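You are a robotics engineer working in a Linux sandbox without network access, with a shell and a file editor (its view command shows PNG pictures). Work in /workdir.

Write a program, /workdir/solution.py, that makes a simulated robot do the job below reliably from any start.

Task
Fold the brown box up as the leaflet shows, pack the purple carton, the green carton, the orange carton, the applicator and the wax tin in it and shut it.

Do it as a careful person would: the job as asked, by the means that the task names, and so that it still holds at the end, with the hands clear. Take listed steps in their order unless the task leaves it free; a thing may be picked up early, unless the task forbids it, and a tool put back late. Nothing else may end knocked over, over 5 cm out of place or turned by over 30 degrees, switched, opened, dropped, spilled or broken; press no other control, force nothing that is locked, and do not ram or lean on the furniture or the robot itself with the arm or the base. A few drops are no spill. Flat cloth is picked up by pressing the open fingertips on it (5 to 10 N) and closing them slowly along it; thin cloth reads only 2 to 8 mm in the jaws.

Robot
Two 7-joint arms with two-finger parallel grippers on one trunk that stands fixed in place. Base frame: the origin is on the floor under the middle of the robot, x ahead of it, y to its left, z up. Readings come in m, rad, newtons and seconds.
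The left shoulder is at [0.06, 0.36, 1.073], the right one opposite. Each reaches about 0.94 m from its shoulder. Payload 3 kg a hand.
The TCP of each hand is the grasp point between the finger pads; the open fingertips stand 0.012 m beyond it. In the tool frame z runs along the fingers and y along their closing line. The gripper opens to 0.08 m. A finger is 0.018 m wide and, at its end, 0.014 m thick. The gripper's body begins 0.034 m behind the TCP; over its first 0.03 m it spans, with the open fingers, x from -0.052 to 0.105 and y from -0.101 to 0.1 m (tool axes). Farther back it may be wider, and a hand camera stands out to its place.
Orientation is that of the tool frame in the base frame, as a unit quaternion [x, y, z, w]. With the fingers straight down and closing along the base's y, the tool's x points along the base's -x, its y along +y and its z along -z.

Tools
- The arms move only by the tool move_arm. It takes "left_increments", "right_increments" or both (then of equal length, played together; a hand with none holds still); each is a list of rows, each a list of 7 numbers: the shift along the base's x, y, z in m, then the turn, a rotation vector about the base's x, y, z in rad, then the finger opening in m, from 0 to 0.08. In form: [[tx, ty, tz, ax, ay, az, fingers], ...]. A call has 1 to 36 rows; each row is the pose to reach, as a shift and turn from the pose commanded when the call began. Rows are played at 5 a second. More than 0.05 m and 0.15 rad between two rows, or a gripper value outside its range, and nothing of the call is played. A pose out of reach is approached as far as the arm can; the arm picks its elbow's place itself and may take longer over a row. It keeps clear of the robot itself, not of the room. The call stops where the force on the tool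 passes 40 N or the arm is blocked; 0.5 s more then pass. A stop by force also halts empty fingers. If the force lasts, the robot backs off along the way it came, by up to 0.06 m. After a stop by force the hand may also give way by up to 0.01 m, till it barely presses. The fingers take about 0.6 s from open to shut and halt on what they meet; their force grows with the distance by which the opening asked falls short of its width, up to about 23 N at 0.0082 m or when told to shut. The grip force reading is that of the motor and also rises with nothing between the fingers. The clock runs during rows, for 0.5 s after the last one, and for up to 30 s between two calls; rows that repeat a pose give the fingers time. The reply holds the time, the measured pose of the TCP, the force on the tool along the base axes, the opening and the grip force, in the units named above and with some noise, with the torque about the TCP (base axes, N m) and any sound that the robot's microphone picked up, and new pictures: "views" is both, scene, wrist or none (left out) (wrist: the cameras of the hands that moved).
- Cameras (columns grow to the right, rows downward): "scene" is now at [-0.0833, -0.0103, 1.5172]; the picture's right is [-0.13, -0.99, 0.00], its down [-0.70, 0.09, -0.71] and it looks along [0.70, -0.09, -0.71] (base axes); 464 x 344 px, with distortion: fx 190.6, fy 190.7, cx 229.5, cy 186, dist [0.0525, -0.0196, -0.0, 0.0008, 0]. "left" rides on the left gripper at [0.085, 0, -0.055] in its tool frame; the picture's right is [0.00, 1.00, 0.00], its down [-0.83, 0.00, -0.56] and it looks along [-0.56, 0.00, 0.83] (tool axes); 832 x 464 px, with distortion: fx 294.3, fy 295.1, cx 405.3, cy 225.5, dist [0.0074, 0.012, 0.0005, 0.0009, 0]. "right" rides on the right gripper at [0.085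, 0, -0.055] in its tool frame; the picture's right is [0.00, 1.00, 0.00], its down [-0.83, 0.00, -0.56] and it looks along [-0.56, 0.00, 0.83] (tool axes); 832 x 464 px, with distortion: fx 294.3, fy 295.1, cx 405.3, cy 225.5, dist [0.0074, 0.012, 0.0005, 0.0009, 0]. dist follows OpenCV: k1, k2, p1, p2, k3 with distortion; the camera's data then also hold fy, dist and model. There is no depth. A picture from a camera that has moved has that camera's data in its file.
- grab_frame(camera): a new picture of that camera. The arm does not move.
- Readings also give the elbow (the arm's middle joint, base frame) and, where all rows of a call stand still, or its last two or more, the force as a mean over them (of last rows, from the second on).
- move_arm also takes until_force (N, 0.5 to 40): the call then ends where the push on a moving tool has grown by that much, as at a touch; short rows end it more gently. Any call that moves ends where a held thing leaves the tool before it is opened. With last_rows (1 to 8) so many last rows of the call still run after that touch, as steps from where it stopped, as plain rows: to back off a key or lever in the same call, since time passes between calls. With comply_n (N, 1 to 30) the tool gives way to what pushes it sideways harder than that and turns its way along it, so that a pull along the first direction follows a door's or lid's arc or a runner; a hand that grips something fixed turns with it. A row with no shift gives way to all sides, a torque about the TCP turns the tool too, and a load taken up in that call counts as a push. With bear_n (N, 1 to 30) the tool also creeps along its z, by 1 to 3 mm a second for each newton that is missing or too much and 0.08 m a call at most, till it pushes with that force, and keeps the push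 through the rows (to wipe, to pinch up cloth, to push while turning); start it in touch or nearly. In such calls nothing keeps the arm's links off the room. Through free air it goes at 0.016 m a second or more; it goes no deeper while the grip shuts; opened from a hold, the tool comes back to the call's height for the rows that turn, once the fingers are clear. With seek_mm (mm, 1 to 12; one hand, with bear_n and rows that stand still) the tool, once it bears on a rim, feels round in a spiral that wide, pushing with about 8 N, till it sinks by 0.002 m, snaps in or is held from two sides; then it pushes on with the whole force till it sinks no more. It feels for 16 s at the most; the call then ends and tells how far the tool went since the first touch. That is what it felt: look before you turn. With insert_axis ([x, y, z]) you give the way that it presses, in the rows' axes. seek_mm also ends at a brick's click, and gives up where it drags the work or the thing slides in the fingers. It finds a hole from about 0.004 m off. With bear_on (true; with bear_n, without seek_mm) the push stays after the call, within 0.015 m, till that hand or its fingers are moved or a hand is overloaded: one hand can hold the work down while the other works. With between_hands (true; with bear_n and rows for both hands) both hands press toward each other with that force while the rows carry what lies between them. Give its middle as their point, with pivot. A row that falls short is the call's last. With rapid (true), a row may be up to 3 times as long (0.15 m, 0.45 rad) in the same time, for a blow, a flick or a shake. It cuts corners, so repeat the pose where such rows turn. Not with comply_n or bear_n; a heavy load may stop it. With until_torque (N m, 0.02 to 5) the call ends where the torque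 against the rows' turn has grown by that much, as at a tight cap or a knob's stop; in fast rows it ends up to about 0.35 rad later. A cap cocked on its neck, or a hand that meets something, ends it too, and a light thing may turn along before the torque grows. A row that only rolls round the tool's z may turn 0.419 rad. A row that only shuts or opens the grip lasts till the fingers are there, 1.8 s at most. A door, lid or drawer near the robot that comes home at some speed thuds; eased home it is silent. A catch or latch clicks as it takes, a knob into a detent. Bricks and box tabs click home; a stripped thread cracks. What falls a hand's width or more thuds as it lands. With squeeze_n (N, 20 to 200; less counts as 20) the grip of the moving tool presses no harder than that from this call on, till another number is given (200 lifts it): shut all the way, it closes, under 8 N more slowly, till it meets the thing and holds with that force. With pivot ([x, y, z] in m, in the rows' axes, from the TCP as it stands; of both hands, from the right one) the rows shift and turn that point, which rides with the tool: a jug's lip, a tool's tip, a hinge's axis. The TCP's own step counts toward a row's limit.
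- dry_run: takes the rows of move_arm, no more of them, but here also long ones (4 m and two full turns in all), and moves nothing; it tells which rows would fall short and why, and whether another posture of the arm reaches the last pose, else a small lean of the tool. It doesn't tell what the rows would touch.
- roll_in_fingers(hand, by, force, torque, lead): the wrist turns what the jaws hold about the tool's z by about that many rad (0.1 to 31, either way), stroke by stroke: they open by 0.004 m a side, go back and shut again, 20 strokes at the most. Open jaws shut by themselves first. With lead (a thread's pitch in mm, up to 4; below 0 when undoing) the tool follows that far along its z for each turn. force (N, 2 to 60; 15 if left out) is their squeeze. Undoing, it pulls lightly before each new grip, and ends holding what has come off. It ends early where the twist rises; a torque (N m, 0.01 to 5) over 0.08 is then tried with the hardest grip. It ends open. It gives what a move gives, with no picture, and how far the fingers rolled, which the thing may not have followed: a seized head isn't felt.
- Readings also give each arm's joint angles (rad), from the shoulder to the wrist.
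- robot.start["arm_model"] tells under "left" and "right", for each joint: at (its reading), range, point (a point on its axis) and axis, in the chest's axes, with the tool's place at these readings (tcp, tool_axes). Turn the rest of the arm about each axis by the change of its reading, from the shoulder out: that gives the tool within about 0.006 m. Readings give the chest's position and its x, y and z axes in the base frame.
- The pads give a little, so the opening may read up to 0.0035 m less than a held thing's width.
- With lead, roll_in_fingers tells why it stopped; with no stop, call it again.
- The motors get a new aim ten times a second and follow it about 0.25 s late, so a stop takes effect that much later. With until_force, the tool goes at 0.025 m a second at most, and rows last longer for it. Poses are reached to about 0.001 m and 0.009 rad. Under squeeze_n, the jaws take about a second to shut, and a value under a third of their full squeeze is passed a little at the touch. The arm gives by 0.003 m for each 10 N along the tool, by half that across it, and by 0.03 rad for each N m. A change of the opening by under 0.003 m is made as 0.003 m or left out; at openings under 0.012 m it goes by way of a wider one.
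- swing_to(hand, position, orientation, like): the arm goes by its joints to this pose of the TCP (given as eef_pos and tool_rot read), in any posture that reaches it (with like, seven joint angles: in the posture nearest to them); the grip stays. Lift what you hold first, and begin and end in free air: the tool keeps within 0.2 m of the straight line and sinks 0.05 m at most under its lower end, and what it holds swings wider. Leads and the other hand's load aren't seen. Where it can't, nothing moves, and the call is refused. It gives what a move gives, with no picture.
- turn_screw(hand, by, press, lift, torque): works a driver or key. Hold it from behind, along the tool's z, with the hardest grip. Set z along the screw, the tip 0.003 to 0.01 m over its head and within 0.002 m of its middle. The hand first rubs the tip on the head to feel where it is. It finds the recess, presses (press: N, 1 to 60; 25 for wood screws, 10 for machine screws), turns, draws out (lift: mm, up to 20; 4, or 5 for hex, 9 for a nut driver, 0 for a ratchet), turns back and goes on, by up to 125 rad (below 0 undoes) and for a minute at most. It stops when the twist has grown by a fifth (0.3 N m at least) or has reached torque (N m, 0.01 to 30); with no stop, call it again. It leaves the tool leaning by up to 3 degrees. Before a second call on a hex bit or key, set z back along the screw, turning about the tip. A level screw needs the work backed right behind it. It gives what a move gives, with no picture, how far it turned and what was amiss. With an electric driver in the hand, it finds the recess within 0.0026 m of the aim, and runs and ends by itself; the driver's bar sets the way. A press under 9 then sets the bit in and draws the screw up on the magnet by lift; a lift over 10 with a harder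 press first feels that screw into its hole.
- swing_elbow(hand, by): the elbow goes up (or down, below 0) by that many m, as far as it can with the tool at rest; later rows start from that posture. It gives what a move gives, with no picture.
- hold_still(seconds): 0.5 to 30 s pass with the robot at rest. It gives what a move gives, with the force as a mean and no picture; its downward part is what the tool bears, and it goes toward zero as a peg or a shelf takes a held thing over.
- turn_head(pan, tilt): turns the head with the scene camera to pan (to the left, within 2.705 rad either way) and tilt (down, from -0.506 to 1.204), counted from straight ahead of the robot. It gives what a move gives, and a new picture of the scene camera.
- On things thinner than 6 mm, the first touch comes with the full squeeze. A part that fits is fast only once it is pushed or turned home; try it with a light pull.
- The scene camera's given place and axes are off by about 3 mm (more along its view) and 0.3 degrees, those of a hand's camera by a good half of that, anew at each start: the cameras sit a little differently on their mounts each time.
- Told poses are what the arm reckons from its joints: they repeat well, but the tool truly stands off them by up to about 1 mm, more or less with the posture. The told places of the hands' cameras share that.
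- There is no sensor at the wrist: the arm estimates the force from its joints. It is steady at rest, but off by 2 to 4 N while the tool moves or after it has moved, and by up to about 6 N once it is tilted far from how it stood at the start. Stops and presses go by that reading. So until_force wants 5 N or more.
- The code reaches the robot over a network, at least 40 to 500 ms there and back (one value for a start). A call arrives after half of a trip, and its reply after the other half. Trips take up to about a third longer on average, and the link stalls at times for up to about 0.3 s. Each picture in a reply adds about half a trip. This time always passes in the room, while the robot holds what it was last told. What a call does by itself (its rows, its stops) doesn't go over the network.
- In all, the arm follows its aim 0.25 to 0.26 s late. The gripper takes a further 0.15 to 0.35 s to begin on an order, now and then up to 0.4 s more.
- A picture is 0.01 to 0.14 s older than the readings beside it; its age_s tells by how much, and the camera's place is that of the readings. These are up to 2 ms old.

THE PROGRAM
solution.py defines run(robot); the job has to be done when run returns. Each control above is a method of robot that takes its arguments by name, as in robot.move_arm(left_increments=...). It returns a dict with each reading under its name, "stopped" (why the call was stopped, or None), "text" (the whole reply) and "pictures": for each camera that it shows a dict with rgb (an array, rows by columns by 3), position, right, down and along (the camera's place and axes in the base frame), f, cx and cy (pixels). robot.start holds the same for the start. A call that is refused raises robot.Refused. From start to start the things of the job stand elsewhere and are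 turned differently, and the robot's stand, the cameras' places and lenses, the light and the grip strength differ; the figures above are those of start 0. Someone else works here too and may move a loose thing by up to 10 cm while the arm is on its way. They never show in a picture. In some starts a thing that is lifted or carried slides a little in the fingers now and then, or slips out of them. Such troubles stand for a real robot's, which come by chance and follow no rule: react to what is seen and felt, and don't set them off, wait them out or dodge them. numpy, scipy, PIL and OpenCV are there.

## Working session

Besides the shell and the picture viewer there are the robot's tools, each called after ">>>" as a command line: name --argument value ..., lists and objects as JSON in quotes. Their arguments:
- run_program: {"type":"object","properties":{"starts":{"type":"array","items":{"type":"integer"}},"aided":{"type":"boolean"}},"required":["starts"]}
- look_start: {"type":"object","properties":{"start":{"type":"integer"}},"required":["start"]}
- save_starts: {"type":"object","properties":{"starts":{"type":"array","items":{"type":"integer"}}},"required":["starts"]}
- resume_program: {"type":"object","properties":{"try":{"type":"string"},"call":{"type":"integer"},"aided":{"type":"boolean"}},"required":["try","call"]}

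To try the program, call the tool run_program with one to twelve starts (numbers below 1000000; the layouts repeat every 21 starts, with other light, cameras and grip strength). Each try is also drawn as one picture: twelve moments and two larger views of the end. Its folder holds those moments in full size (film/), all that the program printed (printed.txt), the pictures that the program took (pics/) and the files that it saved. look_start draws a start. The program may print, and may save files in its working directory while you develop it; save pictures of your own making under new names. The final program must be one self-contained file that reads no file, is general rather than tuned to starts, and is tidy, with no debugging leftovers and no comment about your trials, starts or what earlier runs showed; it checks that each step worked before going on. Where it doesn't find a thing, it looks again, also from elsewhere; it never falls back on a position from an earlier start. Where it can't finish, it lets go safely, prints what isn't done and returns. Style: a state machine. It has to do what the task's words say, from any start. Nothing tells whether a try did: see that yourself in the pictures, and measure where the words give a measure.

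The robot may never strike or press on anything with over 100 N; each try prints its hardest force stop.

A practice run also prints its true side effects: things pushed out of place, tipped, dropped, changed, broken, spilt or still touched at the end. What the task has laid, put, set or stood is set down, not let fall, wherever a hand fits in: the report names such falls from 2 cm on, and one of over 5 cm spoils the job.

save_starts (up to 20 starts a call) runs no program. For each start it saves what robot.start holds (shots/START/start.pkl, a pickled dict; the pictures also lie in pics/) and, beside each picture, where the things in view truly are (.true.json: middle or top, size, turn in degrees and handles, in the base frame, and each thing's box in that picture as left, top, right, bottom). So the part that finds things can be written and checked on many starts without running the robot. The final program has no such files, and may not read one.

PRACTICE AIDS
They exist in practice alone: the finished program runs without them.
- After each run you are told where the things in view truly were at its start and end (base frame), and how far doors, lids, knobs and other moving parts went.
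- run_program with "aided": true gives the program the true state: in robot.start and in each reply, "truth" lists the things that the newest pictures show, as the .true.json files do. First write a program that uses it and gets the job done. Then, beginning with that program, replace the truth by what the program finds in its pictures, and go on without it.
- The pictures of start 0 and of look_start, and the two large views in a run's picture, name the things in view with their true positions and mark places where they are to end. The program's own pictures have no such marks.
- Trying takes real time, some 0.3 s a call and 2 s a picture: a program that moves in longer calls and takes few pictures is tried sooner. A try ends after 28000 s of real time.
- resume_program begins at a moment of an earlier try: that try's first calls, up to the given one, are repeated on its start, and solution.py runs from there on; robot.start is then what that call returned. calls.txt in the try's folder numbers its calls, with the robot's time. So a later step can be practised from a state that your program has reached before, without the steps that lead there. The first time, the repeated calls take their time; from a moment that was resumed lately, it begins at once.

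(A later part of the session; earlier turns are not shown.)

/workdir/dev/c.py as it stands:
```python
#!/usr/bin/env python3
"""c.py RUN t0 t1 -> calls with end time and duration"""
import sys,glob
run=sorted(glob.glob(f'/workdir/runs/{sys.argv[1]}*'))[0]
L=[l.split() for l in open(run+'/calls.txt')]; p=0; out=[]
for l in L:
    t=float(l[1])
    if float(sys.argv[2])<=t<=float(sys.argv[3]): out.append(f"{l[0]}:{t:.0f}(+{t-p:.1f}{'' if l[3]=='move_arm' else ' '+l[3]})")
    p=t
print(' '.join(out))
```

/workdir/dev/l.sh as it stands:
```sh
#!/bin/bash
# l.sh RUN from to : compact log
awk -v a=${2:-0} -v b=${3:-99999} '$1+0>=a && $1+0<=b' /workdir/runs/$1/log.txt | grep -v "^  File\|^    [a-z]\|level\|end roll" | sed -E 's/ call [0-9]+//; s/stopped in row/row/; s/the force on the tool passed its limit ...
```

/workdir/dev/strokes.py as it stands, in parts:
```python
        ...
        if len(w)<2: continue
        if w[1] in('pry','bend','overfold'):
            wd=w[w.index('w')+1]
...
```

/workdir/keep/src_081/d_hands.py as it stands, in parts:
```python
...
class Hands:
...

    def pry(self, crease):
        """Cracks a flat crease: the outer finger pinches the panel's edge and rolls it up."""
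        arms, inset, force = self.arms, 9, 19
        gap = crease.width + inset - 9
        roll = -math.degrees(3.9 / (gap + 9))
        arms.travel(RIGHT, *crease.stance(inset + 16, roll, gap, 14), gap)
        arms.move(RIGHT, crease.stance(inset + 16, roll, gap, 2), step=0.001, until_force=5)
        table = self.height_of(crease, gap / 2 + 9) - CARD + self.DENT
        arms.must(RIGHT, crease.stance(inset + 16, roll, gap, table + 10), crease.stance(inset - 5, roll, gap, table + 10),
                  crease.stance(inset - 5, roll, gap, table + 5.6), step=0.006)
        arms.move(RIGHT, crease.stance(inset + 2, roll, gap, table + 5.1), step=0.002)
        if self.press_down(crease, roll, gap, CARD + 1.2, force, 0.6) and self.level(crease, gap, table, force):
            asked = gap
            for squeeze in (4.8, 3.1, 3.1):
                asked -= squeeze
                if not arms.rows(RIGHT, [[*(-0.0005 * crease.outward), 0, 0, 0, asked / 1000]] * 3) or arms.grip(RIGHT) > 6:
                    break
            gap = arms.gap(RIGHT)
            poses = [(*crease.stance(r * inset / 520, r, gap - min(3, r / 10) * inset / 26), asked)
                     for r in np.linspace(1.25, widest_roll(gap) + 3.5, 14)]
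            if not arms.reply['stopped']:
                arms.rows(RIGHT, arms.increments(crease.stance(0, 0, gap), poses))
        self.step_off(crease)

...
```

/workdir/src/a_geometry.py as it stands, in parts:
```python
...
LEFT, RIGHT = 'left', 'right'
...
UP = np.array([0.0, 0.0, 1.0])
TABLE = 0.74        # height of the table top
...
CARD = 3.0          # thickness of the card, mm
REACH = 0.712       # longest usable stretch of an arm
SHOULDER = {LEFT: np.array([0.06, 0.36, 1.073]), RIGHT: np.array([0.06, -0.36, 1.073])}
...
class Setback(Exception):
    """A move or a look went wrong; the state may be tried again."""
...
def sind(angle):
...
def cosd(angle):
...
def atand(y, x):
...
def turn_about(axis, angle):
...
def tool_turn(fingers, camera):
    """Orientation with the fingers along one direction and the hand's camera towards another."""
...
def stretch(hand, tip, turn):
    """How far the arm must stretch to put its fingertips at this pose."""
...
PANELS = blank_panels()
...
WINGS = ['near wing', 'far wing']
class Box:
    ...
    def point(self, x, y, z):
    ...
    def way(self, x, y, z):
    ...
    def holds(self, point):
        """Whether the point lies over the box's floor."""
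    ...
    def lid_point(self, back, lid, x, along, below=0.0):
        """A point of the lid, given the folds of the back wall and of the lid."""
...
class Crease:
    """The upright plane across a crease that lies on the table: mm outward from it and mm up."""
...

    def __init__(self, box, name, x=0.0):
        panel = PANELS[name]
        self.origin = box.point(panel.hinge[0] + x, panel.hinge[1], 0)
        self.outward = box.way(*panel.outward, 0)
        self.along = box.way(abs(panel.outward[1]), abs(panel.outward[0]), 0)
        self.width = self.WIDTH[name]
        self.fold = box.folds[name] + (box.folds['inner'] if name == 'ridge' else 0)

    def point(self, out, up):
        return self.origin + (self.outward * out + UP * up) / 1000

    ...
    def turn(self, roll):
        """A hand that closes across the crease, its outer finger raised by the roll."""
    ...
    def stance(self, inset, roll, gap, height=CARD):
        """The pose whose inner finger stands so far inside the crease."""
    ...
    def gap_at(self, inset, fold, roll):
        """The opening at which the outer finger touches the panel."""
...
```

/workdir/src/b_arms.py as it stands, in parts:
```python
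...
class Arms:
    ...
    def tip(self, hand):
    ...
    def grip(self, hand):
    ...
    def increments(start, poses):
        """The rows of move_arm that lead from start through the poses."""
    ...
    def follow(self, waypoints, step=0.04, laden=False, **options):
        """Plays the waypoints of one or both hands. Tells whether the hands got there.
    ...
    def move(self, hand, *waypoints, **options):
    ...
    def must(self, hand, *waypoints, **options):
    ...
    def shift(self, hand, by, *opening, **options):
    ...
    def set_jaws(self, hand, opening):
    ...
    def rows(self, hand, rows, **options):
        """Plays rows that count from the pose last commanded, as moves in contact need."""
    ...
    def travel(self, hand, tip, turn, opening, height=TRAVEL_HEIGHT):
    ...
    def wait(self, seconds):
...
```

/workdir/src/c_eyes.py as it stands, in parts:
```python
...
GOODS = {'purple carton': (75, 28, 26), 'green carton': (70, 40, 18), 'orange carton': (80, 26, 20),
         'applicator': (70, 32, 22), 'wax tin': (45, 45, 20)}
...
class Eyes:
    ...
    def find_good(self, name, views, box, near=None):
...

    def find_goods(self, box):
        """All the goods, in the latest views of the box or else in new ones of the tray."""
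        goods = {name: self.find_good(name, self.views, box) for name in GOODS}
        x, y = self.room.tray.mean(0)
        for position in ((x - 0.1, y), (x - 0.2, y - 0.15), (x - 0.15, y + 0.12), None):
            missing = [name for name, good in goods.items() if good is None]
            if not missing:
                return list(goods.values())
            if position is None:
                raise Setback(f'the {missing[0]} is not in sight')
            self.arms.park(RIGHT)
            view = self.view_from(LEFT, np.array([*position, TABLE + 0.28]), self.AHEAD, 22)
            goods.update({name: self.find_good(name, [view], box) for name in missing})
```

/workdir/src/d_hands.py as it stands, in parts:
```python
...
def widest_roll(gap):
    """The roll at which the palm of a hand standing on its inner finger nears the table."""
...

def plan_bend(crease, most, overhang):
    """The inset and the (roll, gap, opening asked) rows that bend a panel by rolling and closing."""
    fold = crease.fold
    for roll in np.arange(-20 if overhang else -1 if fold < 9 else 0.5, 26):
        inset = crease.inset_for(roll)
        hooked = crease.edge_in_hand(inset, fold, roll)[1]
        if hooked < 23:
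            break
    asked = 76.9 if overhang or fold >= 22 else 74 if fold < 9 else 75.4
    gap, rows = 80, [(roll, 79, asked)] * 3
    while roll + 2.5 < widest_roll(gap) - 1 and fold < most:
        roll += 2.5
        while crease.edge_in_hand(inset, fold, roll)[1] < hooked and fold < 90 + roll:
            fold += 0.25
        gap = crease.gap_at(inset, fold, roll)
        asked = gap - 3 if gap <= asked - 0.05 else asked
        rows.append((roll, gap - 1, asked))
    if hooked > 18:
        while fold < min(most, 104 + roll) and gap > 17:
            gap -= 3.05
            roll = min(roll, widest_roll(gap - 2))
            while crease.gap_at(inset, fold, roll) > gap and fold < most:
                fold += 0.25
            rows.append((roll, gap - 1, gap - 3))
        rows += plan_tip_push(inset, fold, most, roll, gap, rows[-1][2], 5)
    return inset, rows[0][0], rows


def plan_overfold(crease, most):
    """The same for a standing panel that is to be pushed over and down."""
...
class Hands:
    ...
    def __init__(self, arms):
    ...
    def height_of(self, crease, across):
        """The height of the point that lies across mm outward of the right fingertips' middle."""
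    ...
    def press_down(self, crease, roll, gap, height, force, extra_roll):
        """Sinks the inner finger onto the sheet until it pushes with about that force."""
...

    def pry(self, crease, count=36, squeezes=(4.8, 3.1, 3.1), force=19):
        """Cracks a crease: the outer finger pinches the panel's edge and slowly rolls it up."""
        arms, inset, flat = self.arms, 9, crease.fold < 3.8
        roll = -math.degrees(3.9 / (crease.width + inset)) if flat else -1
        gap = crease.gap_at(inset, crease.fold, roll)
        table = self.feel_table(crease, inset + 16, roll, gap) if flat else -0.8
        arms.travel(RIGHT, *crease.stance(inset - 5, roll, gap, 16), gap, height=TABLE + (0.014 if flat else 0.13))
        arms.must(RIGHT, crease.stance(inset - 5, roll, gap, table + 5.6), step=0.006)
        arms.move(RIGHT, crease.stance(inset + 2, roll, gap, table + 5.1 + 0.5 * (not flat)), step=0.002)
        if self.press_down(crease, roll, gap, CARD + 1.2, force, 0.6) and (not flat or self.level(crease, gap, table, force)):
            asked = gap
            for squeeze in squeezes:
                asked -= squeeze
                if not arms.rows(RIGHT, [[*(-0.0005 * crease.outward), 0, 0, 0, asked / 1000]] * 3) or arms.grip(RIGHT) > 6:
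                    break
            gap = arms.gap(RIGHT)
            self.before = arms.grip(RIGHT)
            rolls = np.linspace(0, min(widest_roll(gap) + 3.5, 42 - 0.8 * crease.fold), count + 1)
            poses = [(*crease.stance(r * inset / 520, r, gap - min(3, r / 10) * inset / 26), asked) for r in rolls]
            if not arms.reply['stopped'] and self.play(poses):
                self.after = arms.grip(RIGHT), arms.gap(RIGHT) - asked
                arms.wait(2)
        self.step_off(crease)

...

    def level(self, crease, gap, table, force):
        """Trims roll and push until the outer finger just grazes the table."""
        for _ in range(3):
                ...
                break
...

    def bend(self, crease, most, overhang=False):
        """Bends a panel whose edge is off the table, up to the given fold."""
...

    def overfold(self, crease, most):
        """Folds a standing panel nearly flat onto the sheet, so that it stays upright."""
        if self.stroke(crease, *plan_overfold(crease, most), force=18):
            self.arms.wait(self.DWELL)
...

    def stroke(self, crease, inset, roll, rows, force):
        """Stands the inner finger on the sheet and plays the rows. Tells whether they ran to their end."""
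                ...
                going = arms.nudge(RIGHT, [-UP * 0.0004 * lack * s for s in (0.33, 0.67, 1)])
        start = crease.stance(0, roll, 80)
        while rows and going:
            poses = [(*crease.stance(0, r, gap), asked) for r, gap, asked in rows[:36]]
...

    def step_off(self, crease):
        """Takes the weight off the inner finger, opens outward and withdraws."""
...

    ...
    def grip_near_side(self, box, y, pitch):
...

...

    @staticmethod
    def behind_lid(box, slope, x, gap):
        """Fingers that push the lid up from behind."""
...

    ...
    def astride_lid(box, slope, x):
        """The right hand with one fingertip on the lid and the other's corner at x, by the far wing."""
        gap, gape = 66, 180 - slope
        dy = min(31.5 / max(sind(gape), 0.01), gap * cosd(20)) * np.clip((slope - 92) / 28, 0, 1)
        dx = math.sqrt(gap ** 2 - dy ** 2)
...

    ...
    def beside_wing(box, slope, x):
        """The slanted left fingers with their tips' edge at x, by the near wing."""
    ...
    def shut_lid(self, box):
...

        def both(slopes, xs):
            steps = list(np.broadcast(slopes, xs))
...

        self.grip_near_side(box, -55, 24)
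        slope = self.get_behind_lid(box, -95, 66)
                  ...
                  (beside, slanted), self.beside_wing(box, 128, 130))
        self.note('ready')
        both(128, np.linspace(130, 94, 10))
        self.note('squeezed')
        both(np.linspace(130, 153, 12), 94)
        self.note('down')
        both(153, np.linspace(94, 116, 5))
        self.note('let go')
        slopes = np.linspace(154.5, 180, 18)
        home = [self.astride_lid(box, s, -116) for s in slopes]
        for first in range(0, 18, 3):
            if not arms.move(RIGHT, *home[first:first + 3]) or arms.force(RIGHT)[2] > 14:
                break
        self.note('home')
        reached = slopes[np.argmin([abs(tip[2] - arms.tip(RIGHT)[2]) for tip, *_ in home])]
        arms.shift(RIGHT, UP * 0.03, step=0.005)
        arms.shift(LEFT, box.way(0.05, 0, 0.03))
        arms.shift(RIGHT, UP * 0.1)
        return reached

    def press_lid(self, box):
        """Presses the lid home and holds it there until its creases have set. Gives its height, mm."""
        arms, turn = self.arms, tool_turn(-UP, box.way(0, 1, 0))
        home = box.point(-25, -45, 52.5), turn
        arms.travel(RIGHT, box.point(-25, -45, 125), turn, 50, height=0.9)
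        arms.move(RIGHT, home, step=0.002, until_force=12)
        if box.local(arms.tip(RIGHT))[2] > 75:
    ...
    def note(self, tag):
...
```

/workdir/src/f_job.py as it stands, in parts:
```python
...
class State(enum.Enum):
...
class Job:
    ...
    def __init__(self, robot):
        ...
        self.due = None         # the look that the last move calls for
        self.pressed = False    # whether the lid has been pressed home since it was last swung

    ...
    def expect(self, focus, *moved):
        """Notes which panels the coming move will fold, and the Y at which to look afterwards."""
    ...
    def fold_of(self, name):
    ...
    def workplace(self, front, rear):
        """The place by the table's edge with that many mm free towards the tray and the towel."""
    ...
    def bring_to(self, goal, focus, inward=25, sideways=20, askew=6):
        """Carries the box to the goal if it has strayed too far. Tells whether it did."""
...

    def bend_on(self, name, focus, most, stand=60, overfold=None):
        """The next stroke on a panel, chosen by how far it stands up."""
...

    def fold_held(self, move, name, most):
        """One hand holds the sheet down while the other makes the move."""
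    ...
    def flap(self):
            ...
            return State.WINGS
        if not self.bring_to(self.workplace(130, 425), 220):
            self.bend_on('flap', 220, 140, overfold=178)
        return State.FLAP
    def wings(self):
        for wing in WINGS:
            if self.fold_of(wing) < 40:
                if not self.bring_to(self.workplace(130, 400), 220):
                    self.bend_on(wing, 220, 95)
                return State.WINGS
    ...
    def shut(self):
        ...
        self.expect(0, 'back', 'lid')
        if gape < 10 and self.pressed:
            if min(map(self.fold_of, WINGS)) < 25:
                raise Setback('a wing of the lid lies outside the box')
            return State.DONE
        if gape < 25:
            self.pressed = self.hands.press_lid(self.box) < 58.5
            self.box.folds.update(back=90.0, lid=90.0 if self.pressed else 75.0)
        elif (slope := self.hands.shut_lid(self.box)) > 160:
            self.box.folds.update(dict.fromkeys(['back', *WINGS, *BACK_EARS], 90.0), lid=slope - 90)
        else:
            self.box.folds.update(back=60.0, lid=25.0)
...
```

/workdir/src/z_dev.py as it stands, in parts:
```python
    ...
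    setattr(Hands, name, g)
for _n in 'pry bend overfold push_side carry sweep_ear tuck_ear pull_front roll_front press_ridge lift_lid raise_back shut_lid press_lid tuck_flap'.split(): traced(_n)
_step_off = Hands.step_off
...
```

```bash
cd /workdir; python3 - <<'E'
p='/workdir/src/d_hands.py'; s=open(p).read()
# ---- pry
old=s[s.index("    def pry(self, crease, count"):s.index("    def level(self, crease, gap, table, force):")]
new='''    def pry(self, crease, most):
        """Cracks a crease: the outer finger pinches the panel's edge and rolls it up."""
        arms, inset, force, flat = self.arms, 9, 25, crease.fold < FLAT
        roll = -math.degrees(3.9 / (crease.width + inset)) if flat else -1
        gap = crease.gap_at(inset, crease.fold, roll)
        table = self.feel_table(crease, inset + 16, roll, gap) if flat else -0.4
        arms.travel(RIGHT, *crease.stance(inset - 5, roll, gap, 16), gap, height=TABLE + (0.014 if flat else 0.13))
        arms.must(RIGHT, crease.stance(inset - 5, roll, gap, table + 5.6), step=0.006)
        arms.move(RIGHT, crease.stance(inset + 2, roll, gap, table + 5.2), step=0.002)
        if self.press_down(crease, roll, gap, CARD + 1.2, force, 0.6) and (not flat or self.level(crease, gap, table, force)):
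            asked = gap
            for squeeze in (6.3, 3.1):
                asked -= squeeze
                if not arms.rows(RIGHT, [[*(-0.0005 * crease.outward), 0, 0, 0, asked / 1000]] * 3) or arms.grip(RIGHT) > 6:
                    break
            gap = arms.gap(RIGHT)
            rolls = np.linspace(0, min(widest_roll(gap) + 3.5, 0.8 * (most - crease.fold)), 15)
            poses = [(*crease.stance(r * inset / 520, r, gap - min(3, r / 10) * inset / 26), asked) for r in rolls]
            if not arms.reply['stopped'] and self.play(poses) and arms.gap(RIGHT) > asked:
                arms.wait(self.DWELL)
        self.step_off(crease)

    def feel_table(self, crease, inset, roll, gap):
        """The height at which the right arm finds the table, by a touch on the flat panel, mm."""
        self.arms.travel(RIGHT, *crease.stance(inset, roll, gap, 14), gap)
        self.arms.move(RIGHT, crease.stance(inset, roll, gap, 2), step=0.001, until_force=5)
        return self.height_of(crease, gap / 2 + 9) - CARD + self.DENT

    def play(self, poses):
        """Plays the poses as steps from the first, which stands for the right hand's present aim."""
        return all(self.arms.rows(RIGHT, self.arms.increments(poses[first], poses[first + 1:first + 37]))
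                   for first in range(0, len(poses) - 1, 36))

'''
s=s.replace(old,new)
s=s.replace("0.8 * (most - crease.fold)), 15)","42 - 0.8 * crease.fold), 15)").replace("def pry(self, crease, most):","def pry(self, crease):")
old=s[s.index("    def bend(self, crease, most, overhang=False):"):s.index("    def overfold(self, crease, most):")]
new='''    def bend(self, crease):
        """Bends a panel whose edge is off the table."""
        self.stroke(crease, *plan_bend(crease, min(crease.most, 140)), force=20)
        self.step_off(crease)

    def turn_up(self, crease):
        """Takes a half-raised panel by its faces and turns it on."""
        arms, fold = self.arms, crease.fold
        edge = np.array([crease.width * cosd(fold) + 1.5 * sind(fold), 1.5 + crease.width * sind(fold) - 1.5 * cosd(fold)])

        def grip_at(angle, radius):
            return crease.point(radius * cosd(angle), 1.5 + radius * sind(angle)), crease.turn(angle - 90)

        for roll in range(-22, 0):
            depth = min(20, (edge[1] + 13.5 * sind(roll) - 1.5) / cosd(roll))
            gap = max(22, 3 + (6 + depth * cosd(fold - roll)) / sind(fold - roll))
            middle = edge + np.array([[sind(roll), cosd(roll)], [-cosd(roll), sind(roll)]]) @ [depth, 3 - gap / 2]
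            around = crease.point(*middle), crease.turn(roll)
            above = around[0] - around[1].apply(UP * 0.04), around[1]
            if max(stretch(RIGHT, *around), stretch(RIGHT, *above)) < REACH:
                break
        radius = crease.width - depth + 2
        most = min(crease.most, 88 + atand(radius + 47, 103))
        arms.travel(RIGHT, *above, gap, height=above[0][2] + 0.04)
        arms.must(RIGHT, around, step=0.006)
        arms.set_jaws(RIGHT, 0)
        arms.move(RIGHT, grip_at(90 + roll, radius), step=0.002)
        arms.move(RIGHT, *(grip_at(angle, radius) for angle in np.linspace(90 + roll, most, 16)))
        arms.wait(self.DWELL)
        self.note('turned')
        rest = max(90 + roll, 0.6 * most)
        arms.move(RIGHT, *(grip_at(angle, radius) for angle in np.linspace(most, rest, 8)))
        arms.must(RIGHT, *[(*arms.aim[RIGHT], 40)] * 3, grip_at(rest, crease.width + 25))

'''
s=s.replace(old,new)
s=s.replace('''    def overfold(self, crease, most):
        """Folds a standing panel nearly flat onto the sheet, so that it stays upright."""
        if self.stroke(crease, *plan_overfold(crease, most), force=18):''','''    def overfold(self, crease):
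        """Folds a standing panel nearly flat onto the sheet, so that it stays upright."""
        if self.stroke(crease, *plan_overfold(crease, crease.most), force=18):''')
old=s[s.index("        start = crease.stance(0, roll, 80)\n"):s.index("    def step_off(self, crease):")]
new='''        return going and self.play([crease.stance(0, roll, 80), *((*crease.stance(0, r, gap), asked) for r, gap, asked in rows)])

'''
s=s.replace(old,new)
s=s.replace('''def plan_bend(crease, most, overhang):''','''def plan_bend(crease, most):''').replace('''    fold = crease.fold
    for roll in np.arange(-20 if overhang''','''    fold, overhang = crease.fold, crease.overhangs
    for roll in np.arange(-20 if overhang''')
# ---- shut
old=s[s.index("        gap, gape = 66, 180 - slope\n"):s.index("    @staticmethod\n    def beside_wing")]
new='''        gap, gape, share = 66, 180 - slope, np.clip((slope - 92) / 28, 0, 1)
        dy = min(27.5 / max(sind(gape), 0.01), gap * cosd(20)) * share
        dx = math.sqrt(gap ** 2 - dy ** 2)
        along = np.interp(slope, [90, 120], [160, 150 - dy * cosd(gape)])
        flank = np.array([dy, -dx, 0]) / gap
        middle = np.array([-dx, -dy, 0]) / 2 - 9 * flank
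        lean = turn_about(box.way(0, -1, 0), 8 * share)
        return (box.lid_point(90, slope - 90, x + dx, along, -1.5) + lean.apply(box.way(*middle)) / 1000,
                lean * tool_turn(-UP, box.way(*-flank)), gap)

'''
s=s.replace(old,new)
old=s[s.index("        def both(slopes, xs):"):s.index("        self.grip_near_side(box, -55, 24)")]
new='''        def both(steps):
            return arms.follow({RIGHT: [self.astride_lid(box, s, -x) for s, x in steps],
                                LEFT: [self.beside_wing(box, s, x) for s, x in steps]})

'''
s=s.replace(old,new)
old=s[s.index("        self.note('ready')"):s.index("    def press_lid(self, box):")]
new='''        self.note('ready')
        squeeze = [(128, x) for x in np.linspace(130, 94, 10)] + [(s, 94) for s in np.linspace(130, 153, 12)]
        both(squeeze[:10]); self.note('squeezed')
        both(squeeze[10:])
        self.note('down')
        slopes = np.linspace(128, 180, 36)
        home = [self.astride_lid(box, s, -116) for s in slopes]

        def reached():
            return int(np.argmin([abs(tip[2] - arms.tip(RIGHT)[2]) for tip, *_ in home]))

        both([(slopes[reached()], x) for x in np.linspace(94, 116, 5)])
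        self.note('let go')
        for first in range(reached() + 1, 36, 3):
            if not arms.move(RIGHT, *home[first:first + 3]) or arms.force(RIGHT)[2] > (9 if slopes[first] < 170 else 14):
                break
        self.note('home')
        slope = slopes[reached()]
        arms.shift(LEFT, box.way(0.07, 0, 0.01))
        arms.move(RIGHT, *home[:reached()][::-2] if slope < 160 else [(arms.aim[RIGHT][0] + UP * 0.03, arms.aim[RIGHT][1])],
                  step=0.005)
        arms.shift(RIGHT, UP * 0.1)
        return slope

'''
s=s.replace(old,new)
open(p,'w').write(s)

p='/workdir/src/a_geometry.py'; s=open(p).read()
s=s.replace('''    def __init__(self, box, name, x=0.0):
        panel = PANELS[name]''','''    def __init__(self, box, name, x=0.0, most=90, table_edge=0.0):
        panel = PANELS[name]''').replace('''        self.fold = box.folds[name] + (box.folds['inner'] if name == 'ridge' else 0)
''','''        self.fold = box.folds[name] + (box.folds['inner'] if name == 'ridge' else 0)
        self.most = most    # the fold that a stroke should reach
        self.overhangs = self.point(self.width, 0)[0] < table_edge - 0.02
''').replace("REACH = 0.712","FLAT = 3.8          # a panel folded less than this lies on the table\nREACH = 0.712")
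open(p,'w').write(s)

p='/workdir/src/f_job.py'; s=open(p).read()
old=s[s.index("    def bend_on(self"):s.index("    def fold_held(self")]
new='''    def bend_on(self, name, focus, most):
        """The next stroke on a panel, chosen by how far it stands up. If one fails, another gets its turn."""
        crease, hands = Crease(self.box, name, most=most, table_edge=self.eyes.room.edge), self.hands
        if crease.overhangs and crease.fold < 28:
            strokes = hands.bend,
        else:
            strokes = next(strokes for below, *strokes in (
                (FLAT, hands.pry), (11, hands.pry, hands.bend), (20, hands.bend, hands.bend, hands.pry),
                (28, hands.bend, hands.bend, hands.turn_up), (60, hands.turn_up, hands.bend), (180, hands.overfold))
                if crease.fold < below)
        tried = self.strokes[name, *strokes]
        self.strokes[name, *strokes] += 1
        self.expect(focus, name)
        strokes[tried % len(strokes)](crease)

'''
s=s.replace(old,new).replace("[name, *strokes]","[(name, *strokes)]")
s=s.replace("""        self.pressed = False    # whether""","""        self.strokes = collections.Counter()    # how often each choice of strokes has come up for a panel
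        self.pressed = False    # whether""")
s=s.replace("""        if not self.bring_to(self.workplace(130, 425), 220):
            self.bend_on('flap', 220, 140, overfold=178)""","""        if not self.bring_to(self.workplace(130, 460), 220):
            self.bend_on('flap', 220, 178)""")
s=s.replace("""            if self.fold_of(wing) < 40:
                if not self.bring_to(self.workplace(130, 400), 220):
                    self.bend_on(wing, 220, 95)""","""            if self.fold_of(wing) < 47:
                if not self.bring_to(self.workplace(130, 460), 220, 20, 50):
                    self.bend_on(wing, 220, 95)""")
old=s[s.index("        if gape < 10 and self.pressed:"):s.index("        if gape < 25:")]
new='''        if gape < 10 and self.pressed:
            if len(self.eyes.goods_showing(self.box)) > 1:
                self.box.folds.update(back=45.0, lid=25.0)
                self.pressed = False
                raise Setback('the goods still show')
            if min(map(self.fold_of, WINGS)) < 25:
                raise Setback('a wing of the lid lies outside the box')
            return State.DONE
        self.pressed = False
'''
s=s.replace(old,new)
open(p,'w').write(s)

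p='/workdir/src/c_eyes.py'; s=open(p).read()
s=s.replace('''    def find_goods(self, box):''','''    def goods_showing(self, box):
        """The goods that the latest views show in the box."""
        goods = (self.find_good(name, self.views, box) for name in GOODS)
        return [good for good in goods if good and box.holds(good.foot)]

    def find_goods(self, box):''')
open(p,'w').write(s)
p='/workdir/src/z_dev.py'; s=open(p).read()
s=s.replace("'pry bend overfold","'pry bend turn_up overfold")
open(p,'w').write(s)
E
sed -i "s/if w\[1\] in('pry','bend','overfold')/if w[1] in('pry','bend','overfold','turn_up')/" dev/strokes.py
cat > tmp/s1.py <<'E'
def setup(job): job.VISITS[State.SHUT] = 3
E
dev/r.sh 081_start6 1870 SHUT DONE tmp/s1.py;  python3 dev/c.py 081_start4 2620 2626; python3 dev/c.py 081_start42 2696 2702; python3 -V
```

```text
753:1869(+3.8) 754:1869(+0.1 grab_frame)
1086:2623(+3.8) 1087:2623(+0.1 grab_frame)
1028:2699(+3.9) 1029:2699(+0.1 grab_frame)
Python 3.13.15
```

```bash
cd /workdir && ls && wc -l src/*.py solution.py
```

```text
dev
keep
pics
runs
shots
solution.py
src
start0
tmp
   242 src/a_geometry.py
   168 src/b_arms.py
   531 src/c_eyes.py
   575 src/d_hands.py
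   168 src/e_pack.py
   252 src/f_job.py
   165 src/z_dev.py
  2112 solution.py
  4213 total
```

>>> resume_program --try "081_start6" --call 754 --aided true

```text
start 6: the program ran to its end; ended at 2029 s after 66 calls; force stops 4, the hardest at 42 N; side effects: none; picture: runs/090_start6/film.png
truly, at the start (base frame, m): brown box middle [0.703, -0.117, 0.741], turned -164.0 degrees; purple carton middle [0.848, 0.216, 0.757], turned 107.0 degrees; brown box inside top [0.703, -0.118, 0.743], turned -164.0 degrees; green carton middle [0.786, 0.197, 0.753], turned 107.0 degrees; orange carton middle [0.724, 0.178, 0.754], turned 107.0 degrees; applicator middle [0.668, 0.161, 0.755], turned 107.0 degrees; wax tin middle [0.606, 0.142, 0.754], turned 107.0 degrees; brown box right side middle [0.579, -0.152, 0.741], turned to 0.0 degrees (shut 90.0, open 0.0); brown box right back ear middle [0.612, -0.265, 0.741], turned to 0.0 degrees (shut 90.0, open 0.0); brown box right front ear middle [0.547, -0.039, 0.741], turned to -0.0 degrees (shut 90.0, open 0.0); blue goods tray middle [0.728, 0.179, 0.744], turned 107.0 degrees; brown box back wall middle [0.735, -0.23, 0.741], turned to -0.0 degrees (shut 90.0, open 0.0); brown box front wall middle [0.67, -0.003, 0.741], turned to -0.0 degrees (shut 90.0, open 0.0); brown box inner wall middle [0.654, 0.054, 0.741], turned to -0.0 degrees (shut 90.0, open 0.0); brown box right lid wing middle [0.653, -0.375, 0.741], turned to 0.0 degrees (shut 90.0, open 0.0); brown box wall top middle [0.662, 0.026, 0.741], turned to -0.0 degrees (shut 90.0, open 0.0)
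truly, at the end (base frame, m): brown box middle [0.619, -0.167, 0.741], turned -162.0 degrees; purple carton middle [0.662, -0.126, 0.756], turned 108.0 degrees; brown box inside top [0.62, -0.169, 0.743], turned -162.0 degrees; green carton middle [0.586, -0.223, 0.752], turned 108.0 degrees; orange carton middle [0.615, -0.144, 0.753], turned 108.0 degrees; applicator middle [0.561, -0.151, 0.754], turned 108.0 degrees; wax tin middle [0.674, -0.199, 0.753], turned 142.0 degrees; teal towel middle [0.698, -0.67, 0.759], its own corners [[0.714, -0.663, 0.741], [0.76, -0.75, 0.741], [0.714, -0.702, 0.791], [0.597, -0.578, 0.741]], 29% lying open; brown box right back ear middle [0.577, -0.273, 0.768], turned to 90.0 degrees (shut 90.0, open 0.0); blue goods tray middle [0.728, 0.179, 0.744], turned 107.0 degrees
truly, parts that move: brown box right side turns from 90 (shut) to 0 (open) degrees: 0 at the start, 0 to 142.3 on the way, 89.4 at the end; brown box right back ear turns from 90 (shut) to 0 (open) degrees: 0 at the start, -16.7 to 148.5 on the way, 90 at the end; brown box right front ear turns from 90 (shut) to 0 (open) degrees: -0 at the start, -16.7 to 142.9 on the way, 89.6 at the end; brown box back wall turns from 90 (shut) to 0 (open) degrees: -0 at the start, -3.7 to 90.4 on the way, 90.4 at the end; brown box front wall turns from 90 (shut) to 0 (open) degrees: -0 at the start, -0.2 to 90.5 on the way, 89.5 at the end; brown box inner wall turns from 90 (shut) to 0 (open) degrees: -0 at the start, -2.7 to 110.2 on the way, 89.6 at the end; brown box right lid wing turns from 90 (shut) to 0 (open) degrees: 0 at the start, 0 to 104.1 on the way, 87.9 at the end; brown box wall top turns from 90 (shut) to 0 (open) degrees: -0 at the start, -0.1 to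 131.8 on the way, 89.7 at the end
Could not shut the lid. Not done: shut the lid.
END State.SHUT 2028.5
```

```bash
cd /workdir && dev/l.sh 090_start6 | grep -v " moved" | tail -80
```

```text
 1869 shut_lid
 1896 ready (0.624,-0.185,+2.0) FW=90 WT=90 IW=89 BW=28 LID=36 FL=100 RS=90 RW=52 RFE=90 RBE=87 LS=89 LW=53 LFE=90 LBE=90 0 [ 1. -1. -1.] [ 1. 1. -2.]
 1898 squeezed (0.617,-0.183,+7.0) LID=34 RW=104 LW=79 0 [ 7. 1. -1.] [-4. 2. -4.]
 1901 STOP row 13 (right hand): 40N
 1901 down (0.617,-0.168,+10.0) LID=40 RW=83 LW=75 0 [1. 0. 4.] [ 1. 2. -3.]
 1904 let go (0.615,-0.171,+13.0) 7 [-5. 3. 10.] [ 2. 2. -3.]
 1905 home (0.615,-0.172,+13.0) 7 [-3. -0. 18.] [ 1. 2. -3.]
 1910 -> 139.8857142857143
 1922 parked left [-2.06 0.69 2.02 2.51 -0.7 1.09 -1.13] |  (0.615,-0.169,+14.5) BW=38 LID=18 RW=57 LW=54 LBE=85
 1928 shut_lid
 1958 ready (0.614,-0.169,+15.0) LID=37 LBE=90 0 [-1. 0. -1.] [-0. 2. -3.]
 1960 squeezed (0.611,-0.168,+16.0) RW=97 LW=90 0 [ 5. 2. -1.] [-3. 0. -3.]
 1964 down (0.615,-0.169,+18.0) LID=60 LW=92 0 [-0. -0. 3.] [-1. -0. -3.]
 1966 let go (0.618,-0.167,+18.0) RW=88 LW=87 0 [-2. -1. -2.] [ 2. 2. -3.]
 1974 home (0.619,-0.167,+18.0) LID=89 0 [ 1. -0. 5.] [ 2. 2. -2.]
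 1978 -> 178.51428571428573 |  (0.619,-0.167,+18.0) BW=90
 1996 press_lid
 2021 -> 53.40011988383253
 2028 parked right [-2.01 1.3 1.84 2.26 -1.19 1.59 -1.29]
 2028 END State.SHUT
```

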